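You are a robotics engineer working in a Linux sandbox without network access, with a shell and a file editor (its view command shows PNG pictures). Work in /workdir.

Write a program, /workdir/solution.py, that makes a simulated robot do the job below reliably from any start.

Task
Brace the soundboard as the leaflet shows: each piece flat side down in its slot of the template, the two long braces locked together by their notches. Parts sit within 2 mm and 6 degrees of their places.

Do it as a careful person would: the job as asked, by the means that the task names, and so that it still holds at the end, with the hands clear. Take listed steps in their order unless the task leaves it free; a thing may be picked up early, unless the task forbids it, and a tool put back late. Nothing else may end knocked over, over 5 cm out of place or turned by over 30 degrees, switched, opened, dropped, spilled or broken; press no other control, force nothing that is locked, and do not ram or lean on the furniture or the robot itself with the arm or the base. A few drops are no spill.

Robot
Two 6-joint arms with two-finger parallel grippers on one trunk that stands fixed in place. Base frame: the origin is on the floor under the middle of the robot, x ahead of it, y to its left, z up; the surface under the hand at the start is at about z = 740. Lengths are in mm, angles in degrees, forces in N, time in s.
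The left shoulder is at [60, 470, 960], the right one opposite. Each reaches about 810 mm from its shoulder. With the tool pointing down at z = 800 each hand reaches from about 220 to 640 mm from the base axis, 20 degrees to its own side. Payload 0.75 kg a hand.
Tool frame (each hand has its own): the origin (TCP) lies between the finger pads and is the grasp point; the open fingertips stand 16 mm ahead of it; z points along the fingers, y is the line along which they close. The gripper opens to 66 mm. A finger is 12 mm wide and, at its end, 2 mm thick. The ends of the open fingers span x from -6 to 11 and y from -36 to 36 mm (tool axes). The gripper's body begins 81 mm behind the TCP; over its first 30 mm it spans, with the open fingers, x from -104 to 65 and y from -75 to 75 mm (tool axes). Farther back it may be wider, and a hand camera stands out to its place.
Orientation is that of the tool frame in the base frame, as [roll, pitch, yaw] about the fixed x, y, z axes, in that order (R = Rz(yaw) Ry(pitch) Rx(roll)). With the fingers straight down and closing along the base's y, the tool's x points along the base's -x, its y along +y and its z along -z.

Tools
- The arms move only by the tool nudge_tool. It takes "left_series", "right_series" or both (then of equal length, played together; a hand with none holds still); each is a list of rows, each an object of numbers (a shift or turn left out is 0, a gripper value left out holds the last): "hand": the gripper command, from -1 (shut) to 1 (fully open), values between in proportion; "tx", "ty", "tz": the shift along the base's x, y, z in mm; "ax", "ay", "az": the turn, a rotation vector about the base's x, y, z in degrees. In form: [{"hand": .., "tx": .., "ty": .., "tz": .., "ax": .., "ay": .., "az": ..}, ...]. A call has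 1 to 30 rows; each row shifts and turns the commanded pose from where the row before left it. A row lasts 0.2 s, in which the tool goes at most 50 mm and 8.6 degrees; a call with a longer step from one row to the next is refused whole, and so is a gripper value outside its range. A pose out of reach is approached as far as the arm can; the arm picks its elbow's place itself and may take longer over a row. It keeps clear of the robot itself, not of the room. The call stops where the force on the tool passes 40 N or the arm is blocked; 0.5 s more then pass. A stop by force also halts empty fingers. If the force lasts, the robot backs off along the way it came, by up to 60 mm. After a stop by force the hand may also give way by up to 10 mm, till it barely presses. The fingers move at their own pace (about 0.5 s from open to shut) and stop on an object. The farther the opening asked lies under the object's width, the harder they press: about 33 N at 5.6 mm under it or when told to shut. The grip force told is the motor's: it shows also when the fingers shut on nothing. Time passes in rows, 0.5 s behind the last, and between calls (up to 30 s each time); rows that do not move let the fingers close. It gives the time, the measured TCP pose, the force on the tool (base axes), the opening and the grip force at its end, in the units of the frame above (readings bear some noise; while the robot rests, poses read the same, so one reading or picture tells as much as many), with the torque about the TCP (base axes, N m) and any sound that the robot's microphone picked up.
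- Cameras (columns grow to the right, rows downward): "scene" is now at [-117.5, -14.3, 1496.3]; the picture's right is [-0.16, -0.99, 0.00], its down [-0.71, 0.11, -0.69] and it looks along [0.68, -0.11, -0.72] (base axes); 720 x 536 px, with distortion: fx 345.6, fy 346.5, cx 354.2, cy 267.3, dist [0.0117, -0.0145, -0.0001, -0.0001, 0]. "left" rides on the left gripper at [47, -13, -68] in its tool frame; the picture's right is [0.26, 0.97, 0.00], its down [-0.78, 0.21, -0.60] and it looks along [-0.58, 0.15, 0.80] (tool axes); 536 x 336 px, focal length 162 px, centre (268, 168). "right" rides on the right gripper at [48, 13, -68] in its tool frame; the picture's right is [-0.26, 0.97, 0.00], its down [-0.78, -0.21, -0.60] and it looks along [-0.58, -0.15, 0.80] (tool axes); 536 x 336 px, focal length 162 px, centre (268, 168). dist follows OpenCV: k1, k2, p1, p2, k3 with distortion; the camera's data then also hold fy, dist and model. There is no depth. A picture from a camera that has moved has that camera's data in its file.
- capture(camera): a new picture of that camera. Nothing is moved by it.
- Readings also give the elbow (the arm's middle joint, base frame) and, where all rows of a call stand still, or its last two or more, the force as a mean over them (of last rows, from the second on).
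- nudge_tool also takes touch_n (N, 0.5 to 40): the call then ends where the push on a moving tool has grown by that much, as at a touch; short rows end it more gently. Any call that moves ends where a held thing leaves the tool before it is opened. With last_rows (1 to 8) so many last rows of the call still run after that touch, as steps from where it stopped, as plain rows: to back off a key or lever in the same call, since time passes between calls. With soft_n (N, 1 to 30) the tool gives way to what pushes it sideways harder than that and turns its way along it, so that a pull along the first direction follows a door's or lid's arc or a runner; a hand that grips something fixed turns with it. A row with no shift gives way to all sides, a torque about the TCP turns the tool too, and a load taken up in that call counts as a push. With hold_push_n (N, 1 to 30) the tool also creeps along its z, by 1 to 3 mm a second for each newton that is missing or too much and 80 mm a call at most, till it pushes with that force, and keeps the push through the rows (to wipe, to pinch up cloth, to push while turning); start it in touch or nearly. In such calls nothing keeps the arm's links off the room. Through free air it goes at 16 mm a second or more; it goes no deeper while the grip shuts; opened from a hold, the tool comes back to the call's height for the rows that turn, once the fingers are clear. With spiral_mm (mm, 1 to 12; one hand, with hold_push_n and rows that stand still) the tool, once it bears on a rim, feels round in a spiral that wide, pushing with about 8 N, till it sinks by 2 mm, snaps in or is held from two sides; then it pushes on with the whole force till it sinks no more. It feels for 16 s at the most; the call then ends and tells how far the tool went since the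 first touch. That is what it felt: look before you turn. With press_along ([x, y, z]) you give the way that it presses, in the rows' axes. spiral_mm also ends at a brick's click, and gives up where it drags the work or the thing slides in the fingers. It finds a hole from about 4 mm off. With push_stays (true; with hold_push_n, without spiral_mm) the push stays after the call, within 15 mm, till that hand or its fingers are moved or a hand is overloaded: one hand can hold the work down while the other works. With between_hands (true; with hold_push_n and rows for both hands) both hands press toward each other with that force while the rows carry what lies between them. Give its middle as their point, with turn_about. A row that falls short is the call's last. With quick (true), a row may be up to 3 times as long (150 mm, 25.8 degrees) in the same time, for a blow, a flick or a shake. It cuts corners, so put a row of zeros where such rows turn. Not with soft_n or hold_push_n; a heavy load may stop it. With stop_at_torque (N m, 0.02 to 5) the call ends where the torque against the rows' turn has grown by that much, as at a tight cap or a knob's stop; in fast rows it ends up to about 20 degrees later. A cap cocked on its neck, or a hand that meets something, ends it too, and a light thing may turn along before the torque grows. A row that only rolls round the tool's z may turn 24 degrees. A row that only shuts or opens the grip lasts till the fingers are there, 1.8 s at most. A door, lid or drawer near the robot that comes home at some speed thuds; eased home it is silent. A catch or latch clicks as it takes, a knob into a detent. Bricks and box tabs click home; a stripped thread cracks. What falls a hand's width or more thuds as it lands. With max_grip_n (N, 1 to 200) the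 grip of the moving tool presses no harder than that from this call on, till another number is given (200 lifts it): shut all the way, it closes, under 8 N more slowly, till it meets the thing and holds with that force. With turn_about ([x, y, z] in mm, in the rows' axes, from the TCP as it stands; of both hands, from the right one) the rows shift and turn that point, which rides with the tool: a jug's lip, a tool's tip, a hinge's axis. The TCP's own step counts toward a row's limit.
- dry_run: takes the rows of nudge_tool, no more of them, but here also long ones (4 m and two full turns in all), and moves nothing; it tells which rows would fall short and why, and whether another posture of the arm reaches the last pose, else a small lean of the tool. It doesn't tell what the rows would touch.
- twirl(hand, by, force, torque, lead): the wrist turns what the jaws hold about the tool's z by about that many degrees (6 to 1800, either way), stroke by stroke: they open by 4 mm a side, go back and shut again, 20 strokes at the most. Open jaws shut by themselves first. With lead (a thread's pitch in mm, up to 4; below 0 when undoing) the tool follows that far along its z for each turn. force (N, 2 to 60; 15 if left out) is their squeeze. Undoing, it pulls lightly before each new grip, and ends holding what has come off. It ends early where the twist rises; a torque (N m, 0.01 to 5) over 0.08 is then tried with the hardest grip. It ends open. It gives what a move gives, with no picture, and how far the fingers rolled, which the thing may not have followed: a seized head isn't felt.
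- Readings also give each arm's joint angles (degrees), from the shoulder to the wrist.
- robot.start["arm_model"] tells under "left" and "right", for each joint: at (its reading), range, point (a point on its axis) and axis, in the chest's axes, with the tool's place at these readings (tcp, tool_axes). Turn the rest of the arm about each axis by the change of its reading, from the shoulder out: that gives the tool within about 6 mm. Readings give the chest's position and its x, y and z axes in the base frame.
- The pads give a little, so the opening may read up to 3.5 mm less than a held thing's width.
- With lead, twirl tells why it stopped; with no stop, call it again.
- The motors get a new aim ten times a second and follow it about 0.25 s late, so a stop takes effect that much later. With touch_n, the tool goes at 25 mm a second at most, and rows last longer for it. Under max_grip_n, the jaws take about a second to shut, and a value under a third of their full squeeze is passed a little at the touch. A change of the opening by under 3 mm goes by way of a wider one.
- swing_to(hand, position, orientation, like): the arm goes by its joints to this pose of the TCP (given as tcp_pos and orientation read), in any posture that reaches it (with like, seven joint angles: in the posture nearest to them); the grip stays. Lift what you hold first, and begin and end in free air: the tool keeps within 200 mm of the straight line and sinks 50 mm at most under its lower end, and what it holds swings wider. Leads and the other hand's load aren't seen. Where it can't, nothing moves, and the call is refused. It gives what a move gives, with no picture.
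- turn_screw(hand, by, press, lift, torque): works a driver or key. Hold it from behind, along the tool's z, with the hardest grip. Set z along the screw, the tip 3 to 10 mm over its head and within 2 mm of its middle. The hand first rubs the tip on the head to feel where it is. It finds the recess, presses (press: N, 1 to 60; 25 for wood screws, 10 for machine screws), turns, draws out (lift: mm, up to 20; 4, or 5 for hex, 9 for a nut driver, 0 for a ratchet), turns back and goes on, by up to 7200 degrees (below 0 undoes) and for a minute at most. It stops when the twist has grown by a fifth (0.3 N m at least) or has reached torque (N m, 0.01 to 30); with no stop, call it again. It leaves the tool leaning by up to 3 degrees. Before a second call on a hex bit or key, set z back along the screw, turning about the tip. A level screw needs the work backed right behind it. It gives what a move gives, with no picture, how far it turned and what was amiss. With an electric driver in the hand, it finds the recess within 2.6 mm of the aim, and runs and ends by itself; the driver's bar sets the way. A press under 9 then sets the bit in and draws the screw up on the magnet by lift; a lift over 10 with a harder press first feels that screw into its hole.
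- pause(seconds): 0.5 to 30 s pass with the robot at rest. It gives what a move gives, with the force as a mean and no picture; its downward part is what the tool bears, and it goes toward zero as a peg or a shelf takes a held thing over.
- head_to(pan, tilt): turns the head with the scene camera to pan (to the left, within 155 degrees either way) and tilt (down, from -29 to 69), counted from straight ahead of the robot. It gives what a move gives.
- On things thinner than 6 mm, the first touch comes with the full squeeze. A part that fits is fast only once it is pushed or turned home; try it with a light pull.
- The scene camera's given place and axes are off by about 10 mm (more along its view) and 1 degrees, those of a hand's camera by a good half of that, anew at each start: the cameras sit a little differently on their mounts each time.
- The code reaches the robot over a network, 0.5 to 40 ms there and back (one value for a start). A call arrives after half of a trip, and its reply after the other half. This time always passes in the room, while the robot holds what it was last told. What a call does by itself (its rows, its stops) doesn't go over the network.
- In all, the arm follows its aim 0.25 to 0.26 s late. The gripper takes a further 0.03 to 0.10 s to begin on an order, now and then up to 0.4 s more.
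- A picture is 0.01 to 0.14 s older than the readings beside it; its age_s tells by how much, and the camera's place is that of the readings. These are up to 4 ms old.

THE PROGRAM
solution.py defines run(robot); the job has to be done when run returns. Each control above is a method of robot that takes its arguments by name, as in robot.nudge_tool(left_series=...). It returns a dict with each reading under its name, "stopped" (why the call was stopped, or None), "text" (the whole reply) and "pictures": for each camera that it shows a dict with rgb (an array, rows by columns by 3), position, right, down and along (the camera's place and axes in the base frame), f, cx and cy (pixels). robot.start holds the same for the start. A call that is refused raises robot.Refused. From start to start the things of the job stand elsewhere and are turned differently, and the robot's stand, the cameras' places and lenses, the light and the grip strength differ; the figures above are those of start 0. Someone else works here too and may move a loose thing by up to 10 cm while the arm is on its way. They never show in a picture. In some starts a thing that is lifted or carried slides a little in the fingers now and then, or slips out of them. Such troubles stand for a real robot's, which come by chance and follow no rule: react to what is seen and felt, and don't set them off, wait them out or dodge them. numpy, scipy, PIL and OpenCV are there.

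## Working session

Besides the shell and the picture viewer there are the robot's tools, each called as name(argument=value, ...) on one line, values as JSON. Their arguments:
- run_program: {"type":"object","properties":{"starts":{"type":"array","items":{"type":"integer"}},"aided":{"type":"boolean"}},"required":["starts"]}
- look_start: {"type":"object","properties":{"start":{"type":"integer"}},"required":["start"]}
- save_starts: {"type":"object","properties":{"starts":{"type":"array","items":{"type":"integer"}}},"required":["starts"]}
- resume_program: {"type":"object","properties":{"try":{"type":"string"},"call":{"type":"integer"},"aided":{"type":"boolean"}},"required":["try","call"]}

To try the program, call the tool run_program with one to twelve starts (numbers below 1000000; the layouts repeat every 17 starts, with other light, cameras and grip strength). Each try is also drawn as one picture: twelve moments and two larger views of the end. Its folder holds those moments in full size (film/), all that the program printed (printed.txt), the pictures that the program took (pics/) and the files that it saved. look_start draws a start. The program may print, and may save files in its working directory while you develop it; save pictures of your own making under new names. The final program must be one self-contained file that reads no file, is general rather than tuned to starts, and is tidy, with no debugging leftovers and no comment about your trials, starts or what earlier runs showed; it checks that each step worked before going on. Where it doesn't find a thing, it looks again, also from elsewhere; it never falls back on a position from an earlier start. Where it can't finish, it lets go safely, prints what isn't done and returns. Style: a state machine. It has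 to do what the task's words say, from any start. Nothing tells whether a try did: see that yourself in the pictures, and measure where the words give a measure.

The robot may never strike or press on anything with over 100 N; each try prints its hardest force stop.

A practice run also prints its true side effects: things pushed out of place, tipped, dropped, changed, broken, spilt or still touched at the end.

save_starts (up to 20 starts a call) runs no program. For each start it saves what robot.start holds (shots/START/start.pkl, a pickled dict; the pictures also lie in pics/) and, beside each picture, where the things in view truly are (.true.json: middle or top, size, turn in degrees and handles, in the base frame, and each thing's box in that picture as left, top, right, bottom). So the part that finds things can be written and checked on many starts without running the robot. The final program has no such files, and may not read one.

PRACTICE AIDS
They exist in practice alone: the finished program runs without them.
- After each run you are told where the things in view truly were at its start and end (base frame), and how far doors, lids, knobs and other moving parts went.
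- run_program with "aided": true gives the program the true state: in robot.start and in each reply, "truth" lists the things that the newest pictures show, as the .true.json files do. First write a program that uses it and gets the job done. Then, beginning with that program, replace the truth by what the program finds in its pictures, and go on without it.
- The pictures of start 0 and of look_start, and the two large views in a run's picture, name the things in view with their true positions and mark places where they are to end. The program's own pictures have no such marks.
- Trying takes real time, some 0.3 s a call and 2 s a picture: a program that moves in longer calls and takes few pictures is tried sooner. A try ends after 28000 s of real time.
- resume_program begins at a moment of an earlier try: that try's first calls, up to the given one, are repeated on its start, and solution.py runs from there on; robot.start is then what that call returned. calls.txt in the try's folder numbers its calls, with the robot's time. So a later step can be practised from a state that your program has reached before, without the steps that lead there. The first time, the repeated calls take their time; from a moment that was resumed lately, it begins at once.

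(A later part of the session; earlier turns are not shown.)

```bash
cd /workdir && cat src/h_bench.py src/f_piece.py
```

```text
# ----------------------------------------------------------------------------
# The bench: what stands on it, and how high
# ----------------------------------------------------------------------------

REST_HEIGHT = 14.0
TALL = 1200.0
LEAFLET_SLOPE = 1.8


class Ground:
    """A map of heights about the template. What no view shows as bare bench counts as a low thing."""

    CELL = 2.0

    def __init__(self, template, scene, first_scene):
        x, y = template.pose[:2, 3]
        self.area = (x - 400, x + 440, y - 800, y + 800)
        self.xs, self.ys = lattice(self.area, self.CELL)
        local = apply(inverse(template.pose), self.points(0))
        self.bare = self.within(local, (-550, 550, -150, 150), 0) & (abs(local[..., 0]) > 290)
        self.bare, seen = self.shows_bench(scene)
        self.board = self.within(local, BOARD_BOX, 1)
        wide = ndimage.binary_opening(self.bare, iterations=4)
        near, left, right = self.xs[wide].min(), self.ys[wide].max(), self.ys[wide].min()
        self.bench = (self.xs > near) & (self.ys < left) & (self.ys > right)
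        self.fixed = np.where(self.board, BOARD_Z, BENCH_Z)
        self.fixed[self.painted(apply(template.pose, outline(90)[0]))] = FLOOR_Z + SLOT_DEPTH
        self.slots = np.any([self.painted(apply(template.slot(name), np.array(
            [[-1, -1, 0], [1, -1, 0], [1, 1, 0], [-1, 1, 0]]) * [length / 2, width / 2, 0]))
            for name, (*_, length, width) in SLOTS.items()], 0)
        self.slots |= np.hypot(local[..., 0] - SOUND_HOLE[0], local[..., 1]) < SOUND_HOLE[1] + 2
        self.floor = self.fixed - SLOT_DEPTH * self.slots
        pixels = scene.project(self.points(self.fixed))
        change = np.log(blurred(scene.raw, 0.8) + 20) - np.log(blurred(first_scene.raw, 0.8) + 20)
        change = abs(sample(change - np.median(change, (0, 1)), pixels)).max(-1)
        self.changed = self.board & (change > 0.1) & scene.sees(pixels)
        things = ndimage.binary_opening(self.bench & seen & ~self.bare & ~self.within(local, BOARD_BOX, 12), iterations=6)
        labels = ndimage.label(things)[0]
        self.upright = things & np.isin(labels, labels[-30:])
        for label in np.unique(labels[self.upright]):
            self.fixed = np.maximum(self.fixed, self.leaning(labels == label))
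        self.fixed[self.ys < right - 25] = TALL
        self.fixed[self.ys > left + 60] = BENCH_Z + 120

    def leaning(self, hidden):
        """The heights of a thing that hides these cells and leans back from its foot, as the leaflet does."""
        columns = np.flatnonzero(hidden.any(0))
        middle = columns[len(columns) // 5:len(columns) - len(columns) // 5]
        slant, foot = np.polyfit(self.ys[0, middle], self.xs[hidden.argmax(0)[middle], 0], 1)
        behind, aside = self.xs - slant * self.ys - foot, self.ys + slant * self.xs
        ends = aside[hidden & (behind < 25)]
        over = (behind > -4) & (aside > ends.min() - 4) & (aside < ends.max() + 4)
        return np.where(over, np.minimum(BENCH_Z + 20 + LEAFLET_SLOPE * behind, TALL), BENCH_Z)

    def points(self, z):
        return np.dstack([self.xs, self.ys, 0 * self.xs + z])

    @staticmethod
    def within(points, area, margin):
        x, y = points[..., 0], points[..., 1]
        return (x > area[0] - margin) & (x < area[1] + margin) & (y > area[2] - margin) & (y < area[3] + margin)

    def shows_bench(self, view):
        """Which cells have the colour of those that are taken for bare, and which cells show at all."""
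        pixels = view.project(self.points(BENCH_Z + 1))
        seen, rgb = view.sees(pixels), sample(blurred(view.raw, 0.8), pixels)
        warmth = (rgb[..., 0] + 1) / (rgb[..., 1] + 1)
        known = warmth[seen & self.bare]
        return seen & (warmth < (1.16 * np.percentile(known, 30) if len(known) > 200 else 0)), seen

    def carve(self, view):
        self.bare |= self.shows_bench(view)[0] & (np.hypot(self.xs - view.eye[0], self.ys - view.eye[1]) < 250)

    def cells(self, points):
        cells = np.round((points[..., :2] - [self.area[0], self.area[2]]) / self.CELL).astype(int)
        return tuple(np.clip(cells[..., axis], 0, self.xs.shape[axis] - 1) for axis in (0, 1))

    def painted(self, corners):
        mask = np.zeros(self.xs.shape, np.uint8)
        cv2.fillPoly(mask, [np.int32(np.stack(self.cells(corners)[::-1], -1))], 1)
        return mask > 0

    def cluttered(self):
        return self.bench & ~self.bare & ~self.board & ~ndimage.binary_dilation(self.upright, iterations=3)

    def about(self, point, radius):
        """Places round a point, at the height of what is under it."""
        places = self.points(self.fixed[self.cells(point)])[::2, ::2].reshape(-1, 3)
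        return places[np.linalg.norm(places[:, :2] - point[:2], axis=1) < radius]

    def places(self):
        """Where the middle of a loose piece may be."""
        cells = ndimage.binary_dilation(self.cluttered() | self.changed, iterations=2)
        return self.points(self.fixed)[cells & self.bench & (self.fixed < BENCH_Z + 20)]


class Relief:
    """The heights of what is known, and of what may be there, with these pieces standing about."""

    def __init__(self, ground, pieces):
        self.ground, self.known = ground, ground.fixed.copy()
        for piece in pieces:
            points = apply(piece.pose, piece.shape.skin)
            np.maximum.at(self.known, ground.cells(points), points[:, 2])
        self.likely = np.maximum(self.known, BENCH_Z + REST_HEIGHT * ground.cluttered())
        self.near = ndimage.maximum_filter(self.likely, 11)

    def over(self, heights, points):
        """How far each point is above these heights."""
        return points[:, 2] - heights[self.ground.cells(points)]


def stances(kind):
    """How a piece may lie on the bench or, if it is thin, on the rest."""
    if kind == "flat neck brace":
        return [np.eye(4), shift(z=REST_HEIGHT)]
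    if kind != "bridge plate":
        return [np.eye(4)]
    return ([shift(z=z) for z in (0, 6, REST_HEIGHT)] + [shift(z=10) @ turn("y", tilt) for tilt in (-14, 14)]
            + [shift(z=abs(tilt) / 4) @ turn("x", tilt) for tilt in (-45, -22, 22, 45)])


def survey(scene, kinds, places):
    """The pieces of these kinds that show in the scene. Long ones go first, and leave their places to no other."""
    found = []
    for kind in sorted(set(kinds), key=lambda kind: (kind == "bridge plate", -SHAPES[kind].length, kind)):
        shape, wanted = SHAPES[kind], kinds.count(kind)
        for pose, merit in candidates(shape, [scene], places, stances(kind)[:2], wanted + 2) if len(places) else []:
            if wanted and merit > 0.45 and (abs(apply(inverse(pose), places)[:, :2]) < 4).all(1).any():
                found.append(Piece(kind, pose))
                places = beside(found[-1], places)
                wanted -= 1
    return found


def beside(piece, places):
    return places[(abs(apply(inverse(piece.pose), places)[:, :2]) > piece.shape.high[:2] + 7).any(1)]


def heaps(places):
    """The places in clusters of a hand's size at most, the largest first."""
    places = places[(np.round(places[:, :2] / Ground.CELL) % 2 == 0).all(1)]
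    while len(places):
        tree = cKDTree(places)
        crowds = tree.query_ball_point(places, 20, return_length=True)
        if crowds.max() < 15:
            return
        middle = places[np.argmax(crowds * tree.query_ball_point(places, 80, return_length=True))]
        near = np.linalg.norm(places - middle, axis=1) < 110
        yield places[near]
        places = places[~near]


# ----------------------------------------------------------------------------
# The pieces. A piece's frame lies in the middle of its flat side; x runs along
# it (to the notch, where it has one) and z up. It is known by the outline of
# its upper face, which is the brightest thing about.
# ----------------------------------------------------------------------------

NOTCH_WIDTH, NOTCH_DEPTH = 9.0, 8.0


class Shape:
    """A bar whose upper face follows a profile of (x, height)."""

    def __init__(self, width, profile, notch=None):
        self.profile = np.array(profile, float)
        length, self.height = 2 * self.profile[-1, 0], self.profile[:, 1].max()
        self.length, self.width, self.notch = length, width, notch
        self.high = np.array([length / 2, width / 2, self.height])
        self.low = self.high * [-1, -1, 0]
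        self.corners = box(self.low, self.high)
        self.bulk = filled(self.corners, (int(length / 6), 3, 2))
        self.thin, self.small = bool(self.height < 8), bool(length < 60)
        x, y = np.reshape(np.meshgrid(np.linspace(-0.5, 0.5, int(length)) * length,
                                      np.linspace(-0.5, 0.5, int(width) + 6) * width), (2, -1))
        self.skin = np.c_[x, y, self.top(x)]
        along = np.linspace(1.5 - length / 2, length / 2 - 1.5, int(np.clip(length / 2, 24, 110)))
        if notch == "up":
            along = along[abs(along - NOTCH_AT) > NOTCH_WIDTH / 2 + 1.5]
        across = np.linspace(1.3 - width / 2, width / 2 - 1.3, max(5, int(width / 2)))
        rims = [(along, sign * width / 2, (0, sign)) for sign in (1, -1)]
        rims += [(sign * length / 2, across, (sign, 0)) for sign in (1, -1)]
        x, y, ox, oy = np.hstack([np.broadcast_arrays(x, y, *out) for x, y, out in rims])
        rise = (self.top(0.999 * x + 0.01) - self.top(0.999 * x - 0.01)) / 0.02
        self.points = np.c_[x, y, self.top(x)]
        self.faces = unit(np.c_[-rise, 0 * x, 1 + 0 * x])
        self.outwards = unit(np.c_[ox, oy, ox * rise])
        self.tangents = np.cross(self.faces, self.outwards)
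        self.at_end = ox != 0
        # For the coarse search: two to four stretches of each side, and the two ends
        stretches = 4 if length > 150 else 2
        group = np.where(self.at_end, 2 * stretches + (ox > 0), (x / length + 0.5) * stretches // 1 + stretches * (oy > 0))
        self.coarse = np.array([np.flatnonzero(group == g)[np.linspace(0, (group == g).sum() - 1, 5).round().astype(int)]
                                for g in range(2 * stretches + 2)])

    def top(self, x):
        return np.interp(x, *self.profile.T)

    def showing(self, view, pose, others):
        """The outline's points that ought to show past the other pieces: their numbers, pixels and normals."""
        points, axes = apply(pose, self.points), pose[:3, :3].T
        pixels, normals, scale = view.normals(points, self.tangents @ axes, self.outwards @ axes)
        rays = unit(apply(inverse(pose), view.eye) - self.points)
        keep = ((rays * self.faces).sum(1) > 0.15) & view.sees(pixels)
        keep &= scale * np.where(self.at_end, self.length, self.width) > 2.2
        for other in others:
            back = inverse(other.pose)
            keep &= ~behind_box(other.shape.low - 0.5, other.shape.high + 0.5, apply(back, view.eye), apply(back, points))
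        return np.flatnonzero(keep), pixels[keep], normals[keep]

    def contrast(self, view, poses, blur=0.0):
        """For each pose and each stretch of the outline: how far it is paler inside than out, and how much shows."""
        index = self.coarse.ravel()
        step = max(1.3, (1.4 + blur) * norm(poses[0, :3, 3] - view.eye) / view.focal[0])
        inward = np.minimum(step, np.where(self.at_end, 6, self.width / 2))[index, None]
        points = np.vstack([self.points[index] - inward * self.outwards[index],
                            self.points[index] + (step + 0.5) * self.outwards[index]])
        local = inverse(view.pose) @ poses
        pixels = view.lens(points @ local[:, :3, :3].transpose(0, 2, 1) + local[:, None, :3, 3])
        pale, woody, seen = sample(view.layers(blur), pixels).reshape(len(poses), 2, -1, 3).transpose(3, 1, 0, 2)
        rays = unit(local[:, :3, 3])
        facing = -(rays[:, :, None] * local[:, :3, :3]).sum(1) @ self.faces[index].T
        shows = seen.min(0) * ramp(facing, 0.05, 0.25)
        value = np.tanh((pale[0] - pale[1]) / 0.3)
        value = np.minimum(value, value * woody[0]) * shows
        return [part.reshape(len(poses), -1, 5).mean(2) for part in (value, shows)]

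    def merit(self, views, poses, blur=0.0):
        """How well each pose explains the views, from below 0 up to 1."""
        value, shows = np.sum([self.contrast(view, poses, blur) for view in views], axis=0)
        stretches = (value + 0.3 * 0.25) / (shows + 0.25)
        return 0.6 * stretches.mean(1) + 0.4 * stretches.min(1)

    def blur(self, spread):
        """How unsure the places of the piece's corners are with this spread of its pose, in mm."""
        levers = np.array([self.high[1:].max(), self.high[0], self.high[0]])
        return norm(np.sqrt(np.diag(spread)) * np.r_[1, 1, 1, DEG * levers])

    def doubt(self, camera, pose, spread, others):
        """The blur that would be left after one more view."""
        index, _, normals = self.showing(camera, pose, others)
        slope = camera.slopes(apply(pose, self.points[index]), normals, pose)
        return self.blur(np.linalg.inv(slope.T @ slope / 1.5 ** 2 + np.linalg.inv(spread)))

    def match(self, view, pose, reach, others):
        """The numbers of the outline's points that are found, where, the normals, and how many ought to show."""
        index, pixels, normals = self.showing(view, pose, others)
        places = np.arange(-reach - 1.5, reach + 1.51, 0.25)
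        green = sample(view.rgb[..., 1], pixels[:, None] + places[:, None] * normals[:, None])
        bright = np.maximum(green[:, :-12], green[:, 2:-10])
        brightest = bright.max(1, keepdims=True, initial=1)
        fall = (green[:, 4:-8] - green[:, 8:-4]) * ramp(bright / brightest, 0.65, 0.92)
        place, height = strongest_step(fall, places[6:-6], reach)
        found = height > 7
        return index[found], (pixels + place[:, None] * normals)[found], normals[found], len(index)


def tapered(length, height, taper=1.0, end=None):
    half, end = length / 2, end or height
    return (-half, end), (taper - half, height), (half - taper, height), (half, end)


LONG_PROFILE = ((-146, 4), (-98.5, 12.1), (-59.5, 10), (-13.5, 16), (96, 16), (146, 4))
SHAPES = {
    "bridge plate": Shape(32, tapered(84, 4.4)),
    "notched long brace": Shape(8, LONG_PROFILE, "up"),
    "lapped long brace": Shape(8, LONG_PROFILE, "down"),
    "long tone bar": Shape(8, tapered(196, 13, 42, 4)),
    "short tone bar": Shape(8, tapered(140, 13, 39, 4)),
    "finger brace": Shape(7, tapered(44, 11, 12.4, 4)),
    "flat neck brace": Shape(18, tapered(120, 6)),
    "thick cross bar": Shape(11, tapered(170, 17, 42, 7)),
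}


def notch_pixels(camera, pose):
    """Two lines along a long brace: past where a notch on top would show, and past where one below would."""
    side, along = np.sign(apply(inverse(pose), camera.eye)[1]), NOTCH_AT + np.arange(-15, 15.1)
    return camera.project(apply(pose, [[(x, y, z) for x in along] for y, z in ((-2 * side, 16), (4 * side, 2.5))]))


def notch_contrasts(view, pose):
    """How far the colour changes on each of those lines."""
    return [max(min(norm(colours[i - 2:i + 3].mean(0) - colours[i + k - 2:i + k + 3].mean(0)) for k in (-8, 8))
                for i in range(11, 20)) for colours in np.log(sample(view.rgb, notch_pixels(view, pose)) + 5)]


class Piece:
    """A piece, where it was last seen, and the slot that it has been put in."""

    def __init__(self, kind, pose):
        self.kind, self.pose, self.slot = kind, pose, None
        self.views, self.told_apart, self.handled = [], False, False

    @property
    def shape(self):
        return SHAPES[self.kind]


def candidates(shape, views, places, stances, count):
    """Likely poses of a piece, best first, with their merits. Its middle is over one of the places."""
    view, poses = views[0], []
    pale, woody, seen = view.layers(0).transpose(2, 0, 1)
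    across = 2 * int((shape.width + 16) * view.focal[0] / norm(places.mean(0) - view.eye)) + 3
    standing_out = (pale - cv2.erode(blurred(pale, 1), np.ones((across, across))) > 0.3) & (woody > 0.4)
    possible = cv2.dilate((standing_out | (seen < 0.5)).astype(np.float32), np.ones((2, 2)))
    spine = np.linspace(-0.42, 0.42, 9) * shape.length
    spine = np.c_[spine, 0 * spine, shape.top(spine)]
    for stance in stances:
        middles = places[sample(possible, view.project(places + [0, 0, apply(stance, spine[4])[2]])) > 0.5]
        for yaw in np.arange(0, 360 if shape.notch else 180, min(8, 400 / shape.length)):
            turned = turn("z", yaw) @ stance
            keep = sample(possible, view.project(middles[:, None] + apply(turned, spine))).mean(1) > 0.85
            poses.append(np.tile(turned, (keep.sum(), 1, 1)))
            poses[-1][:, :3, 3] += middles[keep]
    poses = np.concatenate(poses)
    blur = 2 if len(stances) > 2 else 0
    merits = np.concatenate([shape.merit(views, poses[i:i + 4000], blur) for i in range(0, len(poses), 4000)] + [[]])
    found = []
    while len(found) < count and len(poses) and merits.max() > 0.1:
        best = poses[np.argmax(merits)]
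        free = 1.0 if blur else 0.002
        spread = spread_of(2, 1.5, 3 * free, 8 * free, 5 * free, 200 / shape.length)
        found.append(settle(shape, views, best, spread, (2, 2, 1, 1, 1, 0, 0, 0) if blur else (0, 0, 0, 0)))
        near = inverse(best) @ poses
        apart = (abs(near[:, :2, 3]) > [0.3 * shape.length, 8]).any(1) | (abs(near[:, 1, 1]) < 0.94)
        poses, merits = poses[apart], merits[apart]
    return sorted(found, key=lambda entry: -entry[1])


def settle(shape, views, pose, spread, blurs=(3, 3, 2, 2, 1, 1, 0, 0, 0), seed=0):
    """The best pose about a given one, and its merit. The spread is in the piece's own axes."""
    step = anneal(lambda steps, blur: shape.merit(views, pose @ twists(steps), blur), spread, blurs, seed)
    pose = pose @ twist(step)
    return pose, float(shape.merit(views, pose[None])[0])


class Fit:
    """A piece's pose fitted to the edges in some views, whose own poses may give a little."""

    def __init__(self, shape, views, start, prior, spread, others=(), reaches=(3, 2, 1.5, 1.5)):
        self.shape, self.pose, self.views = shape, start, [copy.copy(view) for view in views]
        size = 6 + 7 * len(views)
        known = block_diag(np.linalg.inv(spread), *[block_diag(np.linalg.inv(view.spread), 25) for view in views])
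        swell = np.zeros(len(views))
        for reach in reaches:
            matches = [shape.match(view, self.pose, reach, others) for view in self.views]
            for _ in range(2):
                misses, slopes = zip(*[self.misses(i, *match[:3], swell[i], size) for i, match in enumerate(matches)])
                miss, slope = np.concatenate(misses), np.vstack(slopes)
                weight = 1 / (1 + (3 * miss / reach) ** 2) ** 2 / 0.4 ** 2
                state = np.concatenate([offset(prior, self.pose)] + [
                    np.r_[offset(given.pose, view.pose), s] for given, view, s in zip(views, self.views, swell)])
                scatter = np.linalg.inv((slope.T * weight) @ slope + known)
                step = -scatter @ (slope.T @ (weight * miss) + known @ state)
                self.pose = self.pose @ twist(step[:6])
                for view, part in zip(self.views, step[6:].reshape(-1, 7)):
                    view.pose = view.pose @ twist(part[:6])
                swell += step[12::7]
        self.spread = scatter[:6, :6]
        self.strain = float(state @ known @ state)
        self.hits = [match[0][abs(miss) < 0.6] for match, miss in zip(matches, misses)]
        self.shown = [match[3] for match in matches]
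        self.share = sum(map(len, self.hits)) / max(sum(self.shown), 10)
        self.worth = self.share - 0.004 * self.strain

    def misses(self, number, index, pixels, normals, swell, size):
        view = self.views[number]
        points = apply(self.pose, self.shape.points[index])
        miss = ((view.project(points) - pixels) * normals).sum(1)
        slope = np.zeros((len(index), size))
        slope[:, :6] = view.slopes(points, normals, self.pose)
        slope[:, 6 + 7 * number:12 + 7 * number] = -view.slopes(points, normals, view.pose)
        slope[:, 12 + 7 * number] = 1
        return miss + swell, slope
```

```bash
cd /workdir && cat tmp/dbg.py tmp/build.sh tmp/only.sh tmp/lg.sh tmp/off.py tmp/t18.py tmp/t22b.py; sed -n 1,60p src/d_template.py
```

```text
import pickle, time
np.set_printoptions(precision=2, suppress=True, linewidth=220)
LOG = []; CALLS = []
_print = print
def print(*a):
    with open("log.txt", "a") as f: _print(*a, file=f)
    if str(a[0]).startswith(("Not done", "All pieces", "cpu")): _print(*a)
def debug(tag, rig, arm, goal):
    print("  %-8s" % tag, offset(goal, arm.pose @ arm.hold if arm.load else arm.pose), "F", np.array(arm.reading("contact_force")), "open", arm.opening, "call", NCALL[0])
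def debug_check(piece, fit, goal, sideways, heights):
    print("  CHECK", piece.kind, "side %.1f" % sideways, heights, "blur %.2f" % piece.shape.blur(fit.spread), "share %.2f" % fit.share, len(fit.views), offset(goal, fit.pose))
NCALL = [0]
class Spy:
    def __init__(self, robot): self._r = robot
    def __getattr__(self, name):
        v = getattr(self._r, name)
        if name in ("start", "Refused"): return v
        def f(**kw):
            NCALL[0] += 1; r = v(**kw)
            if r.get("stopped"): print("STOP", NCALL[0], name, r["stopped"])
            elif "sound" in r.get("text", "").lower() or "thud" in r.get("text", ""): print("SOUND", NCALL[0], [l for l in r["text"].split("\n") if "sound" in l.lower() or "thud" in l])
            return r
        return f
_measure = measure
NPIC = [0]
def draw(fit, tag):
    ims = []
    for v in fit.views:
        k = 3; px = v.project(apply(fit.pose, fit.shape.points)); c = np.clip(np.median(px, 0), [110, 70], v.size - [110, 70]).astype(int)
        if fit.shape.length > 100: k = 1.25; im = v.raw; o = np.zeros(2)
        else: im = v.raw[c[1] - 70:c[1] + 70, c[0] - 110:c[0] + 110]; o = c - [110, 70]
        im = cv2.resize(np.uint8(im[..., ::-1]), None, fx=k, fy=k, interpolation=cv2.INTER_CUBIC)
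        for p in (px - o) * k: cv2.circle(im, (int(p[0]), int(p[1])), 0, (255, 0, 0), -1)
        im = cv2.resize(im, (660, 420)); cv2.putText(im, "%s %s %.2f" % (tag, v.name, fit.share), (3, 16), 0, .5, (0, 255, 255), 1); ims.append(im)
    NPIC[0] += 1; cv2.imwrite("fit%03d.jpg" % NPIC[0], np.hstack(ims[-4:]))
def measure(rig, piece, views, expected, spread):
    for v in views:
        if not hasattr(v, "u8"): v.u8, v.hid = np.uint8(v.raw), v.hidden > 0
    LOG.append(dict(kind=piece.kind, expected=expected, spread=spread, others=[(o.kind, o.pose) for o in rig.standing(piece)], T=rig.template.pose,
                    views=[dict(name=v.name, raw=v.u8, pose=v.pose, spread=v.spread, hidden=v.hid, located=v.located, f=v.focal[0], c=v.centre) for v in views]))
    fit = _measure(rig, piece, views, expected, spread)
    draw(fit, piece.kind)
    print("  fit%03d" % NPIC[0], piece.kind, offset(expected, fit.pose), "sd", np.sqrt(np.diag(fit.spread)), "hits", [len(h) for h in fit.hits], fit.shown, "share %.2f strain %.0f" % (fit.share, fit.strain), [int(v.located) for v in views])
    return fit
_take = take
def take(rig, piece, move):
    g = move.grip
    print("TAKE", piece.kind, piece.pose[:3, 3].round(1), "yaw %.0f tilt %.0f" % (yaw_of(piece.pose), np.arccos(piece.pose[2, 2]) / DEG), g.arm.side, "along", g.along, "heading", g.heading, "pitch", g.pitch, "open", move.approach.opening, "askew", offset(g.pose, move.approach.tool)[3:].round(), "->", move.slot or move.goal[:3, 3].round(), "lean", move.lean, "call", NCALL[0], "t", rig.reading["clock"], "cpu %.0f wall %.0f" % (time.process_time(), time.time() - T0))
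    return _take(rig, piece, move)
_nc = notch_contrasts
def notch_contrasts(view, pose):
    r = _nc(view, pose); print("  notch test", np.array(r)); return r
T0 = time.time()
ONLY = None
if ONLY:
    Job.open_slots = lambda self: [n for n in ONLY if all(p.slot != n for p in self.rig.pieces)]
    _choose = Job.choose
    def choose(self):
        far = [p for p in self.rig.pieces if p.pose[0, 3] > 740 and p.kind == "finger brace"]
        if far: self.piece = far[0]; return self.examine
        return _choose(self)
    Job.choose = choose
_press_home = press_home
def press_home(rig, piece, goal, arm, touch):
    print("PRESS", piece.kind, arm.side, touch.spot, offset(goal, piece.pose), "call", NCALL[0])
    return _press_home(rig, piece, goal, arm, touch)
def run(robot):
    try: Job(Spy(robot)).run()
    except Exception:
        import traceback; print("CRASH", traceback.format_exc()); raise
    finally: pickle.dump(LOG, open("log.pkl", "wb")); print("cpu %.0f wall %.0f" % (time.process_time(), time.time() - T0))
cd /workdir; cat src/*.py tmp/dbg.py > solution.py; python -c "import solution"
cd /workdir; cat src/*.py tmp/dbg.py | sed "s/^ONLY = None/ONLY = $1/" > solution.py; python -c "import solution"
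grep -E "^(TAKE|PRESS|Setback|STOP|SOUND|Not done|All |NOTE|CRASH)|^  (${2:-XXX})" /workdir/runs/$1/log.txt | sed -E 's/ t [0-9.]+ cpu.*//; s/ askew \[0. 0. 0.\]//; s/  +/ /g' | cut -c1-${3:-170} | uniq -c | sed -E 's/^ +1 //'
from crop import *
from PIL import Image
def pic(f):
    d=json.load(open(f.replace('.png','.json'))); d['rgb']=np.array(Image.open(f).convert('RGB')); return d
class R: pass
def rebuild(run,n,scene=1):
    s=int(run.split('start')[1]); r=R(); r.start=pickle.load(open(f'../shots/{s%17}/start.pkl','rb')); rig=Rig(r)
    e=load(run)[n-1]; fs=sorted(glob.glob(f'../runs/{run}/pics/*_scene.png')); p=pic(fs[scene])
    v=View('scene',p,given_pose(p),None); rig.template=T=Template.search(v); v.balance(T.gains(v)); rig.scene=v; rig.first_scene=v; rig.ground=Ground(T,v,v)
    rig.pieces=[Piece(k,p) for k,p in e['others']]
    piece=Piece(e['kind'],e['expected']); rig.pieces.append(piece)
    return rig,piece,e
from dev import *
TP=pickle.load(open('TP.pkl','rb'))
class R: pass
for s in (list(map(int,sys.argv[1:])) or range(17)):
    r=R(); r.start=st=pickle.load(open(f'../shots/{s}/start.pkl','rb')); rig=Rig(r)
    pic=st['pictures']['scene']; v=View('scene',pic,given_pose(pic),None); rig.template=T=Template.search(v)
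    v.hidden=shadow(v,rig.arms[0].parts()+rig.arms[1].parts())
    rig.ground=G=Ground(T,v,v); G.bare|=(G.xs<T.pose[0,3]-168)|(G.ys>T.pose[1,3]+262)
    tr=json.load(open(f'../shots/{s}/pics/000_scene.true.json'))['things']
    rig.pieces=[Piece(t['name'],flat_pose(*t['centre'][:2],t['centre'][2]-t['size'][2]/2,t['yaw'])) for t in tr if t['name'] in SHAPES]
    for p in rig.pieces: p.pose[2,3]=max(p.pose[2,3],740)
    print('start',s,T.pose[:2,3].round(),'front',round(G.xs[G.bench].min()-T.pose[0,3]))
    for name,(kind,*_) in SLOTS.items():
        out=[]; t0=time.time()
        for leg in range(3):
            ps=[p for p in rig.pieces if p.kind==kind and not p.slot]
            if not ps: break
            p=ps[0] if leg==0 else p
            cost,m=Planner(rig,p,name).best()
            if not m:
                pl=Planner(rig,p,name); out.append('NONE at %s yaw %.0f; takes %d ends %d rests %d reach %s'%(p.pose[:3,3].round(),yaw_of(p.pose),sum(pl.taking(g,p.pose)[0]<np.inf for g in pl.grips),sum(e[0]<np.inf for e in pl.ends.values()),len(list(pl.resting_places())),
                   [round(max(g.arm.solve(p.pose@g.pose)[1] for g in pl.grips if g.arm is a),1) for a in rig.arms])+' bench y %s'%[G.ys[G.bench].min(),G.ys[G.bench].max()]); p.slot=name; p.pose=T.slot(name); break
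            g=m.grip; sk=offset(g.pose,m.approach.tool)[3:]
            out.append('%s a%d h%d p%d sk%d%s c%.1f'%(g.arm.side[0],g.along,g.heading,g.pitch,norm(sk),(' lean%d'%m.lean if m.lean else '') if m.slot else ' ->'+str((inverse(T.pose)@m.goal)[:2,3].round()),cost))
            p.pose=m.goal
            if m.slot: p.slot=name; break
        if out and ((len(out)>1 and 'lapped' not in name) or 'NONE' in out[0] or 'lean' in out[0] or 'sk0' not in out[0]): print('   %-24s'%name,' | '.join(out),'%.1fs'%(time.time()-t0))
from off import *
L=load('015_start2'); n=len(L); 
fs=sorted(glob.glob('../runs/015_start2/pics/*_scene.png'))
rig,piece,e=rebuild('015_start2',n,len(fs)-1); print(piece.kind,piece.pose[:3,3],yaw_of(piece.pose))
t=time.time(); pl=Planner(rig,piece,'near upper finger brace'); c,m=pl.best(); print(time.time()-t)
print(c, m and (m.grip.arm.side,m.grip.heading,m.grip.pitch,m.approach.opening,m.slot,m.goal[:3,3]))
for g in pl.grips:
    if g.by_ends and g.arm.side=='right':
        a=g.approach(0,0,13); tool=piece.pose@a.tool
        print(g.heading,g.pitch,round(g.arm.solve(tool)[1],1),pl.relief.over(pl.relief.known,apply(tool,finger_points(a.opening))).min().round(1),pl.relief.over(pl.relief.near,apply(tool,body_points('right'))).min().round(1))
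# ----------------------------------------------------------------------------
# The template. Its frame lies on the floor of the slots where the long braces
# cross; x runs to the neck.
# ----------------------------------------------------------------------------

BENCH_Z = 740.0
BOARD_Z = 752.0
FLOOR_Z = 755.0
SLOT_DEPTH, SLOT_PLAY = 2.8, 0.5
BOARD_BOX = (-258.0, 208.0, -165.0, 165.0)
NOTCH_AT = 26.0
SOUND_HOLE = (70.0, 43.85)
OUTLINE = (202.0, 203.2, 201.4, 191.7, 172.3, 147.2, 119.7, 98.2, 95.0,
           108.1, 134.6, 164.7, 188.3, 204.0, 213.6, 216.4, 214.8, 213.4)
OUTLINE_ANGLES = (0, 13.21, 22.97, 31.17, 38.35, 45.28, 53.32, 66.88, 83.93,
                  99.46, 111.34, 120.0, 127.98, 136.2, 144.96, 155.11, 168.48, 180)

# name: kind of piece, x, y, turn, length, width; in the leaflet's order
SLOTS = {
    "bridge plate": ("bridge plate", -75.1, 0.0, 90, 85.1, 33.1),
    "notched long brace": ("notched long brace", -18.45, -18.45, 45, 293.5, 8.9),
    "lapped long brace": ("lapped long brace", -18.45, 18.45, -45, 293.5, 8.9),
    "long tone bar": ("long tone bar", -134.0, -13.0, 74, 197.5, 8.9),
    "short tone bar": ("short tone bar", -177.7, 17.0, 74, 141.6, 8.9),
    "far lower finger brace": ("finger brace", -11.0, 59.0, 45, 45.3, 7.9),
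    "near lower finger brace": ("finger brace", -11.0, -59.0, -45, 45.3, 7.9),
    "far upper finger brace": ("finger brace", 93.0, 53.0, 0, 45.3, 7.9),
    "near upper finger brace": ("finger brace", 93.0, -53.0, 0, 45.3, 7.9),
    "flat neck brace": ("flat neck brace", 157.0, 0.0, 90, 121.1, 19.0),
    "thick cross bar": ("thick cross bar", 128.0, 0.0, 90, 171.3, 11.9),
}
ORANGE = np.array([160.0, 95.0, 55.0])


def slot_pose(name):
    return flat_pose(*SLOTS[name][1:3], 0, SLOTS[name][3])


def outline(count):
    """Points round the template's edge, and the outward normals there."""
    curve = CubicSpline(np.array(OUTLINE_ANGLES) * DEG, OUTLINE, bc_type="clamped")
    angle = np.linspace(-np.pi, np.pi, count, endpoint=False)
    radius, slope = curve(abs(angle))[:, None], (curve(abs(angle), 1) * np.sign(angle))[:, None]
    out = np.c_[np.cos(angle), np.sin(angle), 0 * angle]
    round_ = np.c_[-np.sin(angle), np.cos(angle), 0 * angle]
    return radius * out - [20, 0, 0], unit(radius * out - slope * round_)


def template_edges():
    """Points where dark meets orange, the normals into the orange, its width, and the slots' names."""
    parts = [(*outline(360), 6.0, "")]
    angle = np.linspace(0, 2 * np.pi, 80, endpoint=False)
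    ring = np.c_[np.cos(angle), np.sin(angle), 0 * angle]
    parts.append((ring * SOUND_HOLE[1] + [SOUND_HOLE[0], 0, 0], -ring, 4.0, ""))
    for name, (_, _, _, _, length, width) in SLOTS.items():
        pose = slot_pose(name)
        along = np.linspace(2.5 - length / 2, length / 2 - 2.5, int(length / 4))
        if "long brace" in name:
            along = along[abs(along - NOTCH_AT) > 8]
        across = np.linspace(2.5 - width / 2, width / 2 - 2.5, max(3, int(width / 3)))
```

```bash
cd /workdir && bash tmp/lg.sh 018_start49 | tail -45; echo ======; bash tmp/lg.sh 018_start36 | tail -50
```

```text
TAKE bridge plate [ 574.3 -374.3 740.7] yaw 104 tilt 0 right along 30 heading 180 pitch 20 open 45 -> [471. 4. 758.] lean 0 call 50
Setback: something keeps the fingers off the bridge plate
TAKE bridge plate [ 574.4 -374.3 740.6] yaw 104 tilt 0 right along 10 heading 180 pitch 20 open 45 -> bridge plate lean 0 call 75
Setback: something keeps the fingers off the bridge plate
TAKE bridge plate [ 574.5 -374.3 740.7] yaw 104 tilt 0 right along -10 heading 0 pitch 20 open 40 -> bridge plate lean 0 call 101
Setback: something keeps the fingers off the bridge plate
TAKE bridge plate [ 574.7 -374.3 740.7] yaw 103 tilt 0 right along 30 heading 180 pitch 28 open 45 -> [441. 44. 758.] lean 0 call 129
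TAKE bridge plate [441.4 45.6 757.9] yaw 90 tilt 0 left along 0 heading 180 pitch 20 open 45 -> bridge plate lean 0 call 163
STOP 174 nudge_tool stopped in row 8 (left hand): the held thing left the tool; the commanded pose is now the measured one
Setback: the left arm stopped in row 8 (left hand): the held thing left the tool; the commanded pose is now the measured one
TAKE bridge plate [444.6 45.6 758.1] yaw 90 tilt 0 left along 0 heading 180 pitch 20 open 45 -> bridge plate lean 0 call 187
TAKE notched long brace [613.1 231.5 740.5] yaw -2 tilt 0 left along -40 heading 0 pitch 20 open 21 -> notched long brace lean 0 call 238
TAKE lapped long brace [516.4 281. 740.5] yaw 1 tilt 0 left along 0 heading 0 pitch 0 open 21 -> [371. 44. 740.] lean 0 call 282
TAKE lapped long brace [369.7 45.5 740. ] yaw -90 tilt 0 right along 0 heading 180 pitch 28 open 21 -> lapped long brace lean 0 call 303
TAKE long tone bar [607.5 309.1 740.4] yaw 179 tilt 0 left along 12 heading 180 pitch 10 open 21 -> long tone bar lean 0 call 345
TAKE short tone bar [554.3 456.2 740.3] yaw 165 tilt 0 left along 0 heading 180 pitch 10 open 21 -> short tone bar lean 0 call 382
TAKE finger brace [ 633.2 -436.1 740.1] yaw 107 tilt 0 right along 0 heading 180 pitch 10 open 20 -> far lower finger brace lean -29.0 call 423
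      4 Setback: the finger brace didn't go in
TAKE finger brace [372.3 -74. 739.7] yaw -90 tilt 0 right along 0 heading 180 pitch 0 open 20 -> far lower finger brace lean 29.0 call 564
Setback: the finger brace isn't seated
PRESS finger brace right [ 2.73 0. 11. ] [ -0.67 -0.53 1.18 -23.34 -0.72 -0.54] call 608
Setback: the right arm can't reach there
PRESS finger brace right [-2.35 0. 11. ] [ -0.4 -1.41 1.97 -33.43 0.27 1.54] call 618
Setback: the finger brace isn't seated
PRESS finger brace right [ 0.2 0. 11. ] [ -0.22 -2.32 2.32 -10.99 0.04 -1.01] call 638
      2 Setback: the finger brace isn't where it should be
      2 Setback: the finger brace isn't to be found
Not done: far lower finger brace, near lower finger brace, far upper finger brace, near upper finger brace, flat neck brace, thick cross bar
======
TAKE bridge plate [ 418.5 -413.9 746.3] yaw 98 tilt 0 right along 10 heading 0 pitch 10 open 45 -> bridge plate lean 0 call 46
Setback: the bridge plate isn't seated
PRESS bridge plate right [0.07 0. 4.4 ] [-1.34 -2.11 2.75 -0.09 -0.01 -0.43] call 81
Setback: the bridge plate isn't seated
PRESS bridge plate right [2.71 0. 4.4 ] [-0.36 -3.56 1.49 -5.58 -0.16 -1.17] call 99
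Setback: the bridge plate isn't seated
TAKE bridge plate [482.8 -50.6 756.6] yaw -1 tilt 6 right along 30 heading 0 pitch 41 open 40 -> bridge plate lean 0 call 121
TAKE notched long brace [475.2 167.7 740.1] yaw 2 tilt 0 left along -20 heading 0 pitch 28 open 21 -> notched long brace lean 0 call 159
TAKE lapped long brace [469.6 217. 740.2] yaw 4 tilt 0 left along 0 heading 0 pitch 0 open 21 -> [294. 2. 740.] lean 0 call 197
TAKE lapped long brace [292.9 1. 740.9] yaw -91 tilt 0 right along 0 heading 180 pitch 10 open 21 -> lapped long brace lean 0 call 223
TAKE long tone bar [478.1 268.3 740.1] yaw 2 tilt 0 left along -12 heading 0 pitch 10 open 21 -> long tone bar lean 0 call 261
TAKE short tone bar [401.5 392.8 740.1] yaw 90 tilt 1 left along 0 heading 0 pitch 10 open 21 -> short tone bar lean 0 call 300
TAKE finger brace [ 609.7 -475.3 740.1] yaw 145 tilt 0 right along 0 heading 180 pitch 10 open 20 -> far lower finger brace lean -13.5 call 339
Setback: the finger brace isn't where it should be
TAKE finger brace [ 489. -374.2 739.9] yaw 169 tilt 0 right along 0 heading 180 pitch 0 open 20 -> near lower finger brace lean 0.0 call 389
Setback: the finger brace isn't where it should be
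TAKE finger brace [ 512.4 -488.5 740. ] yaw 68 tilt 0 right along 0 heading 0 pitch 10 open 20 -> far upper finger brace lean 0.0 call 440
Setback: the finger brace didn't go in
Setback: the finger brace isn't where it should be
      4 Setback: the finger brace isn't to be found
Not done: near upper finger brace, flat neck brace, thick cross bar
```

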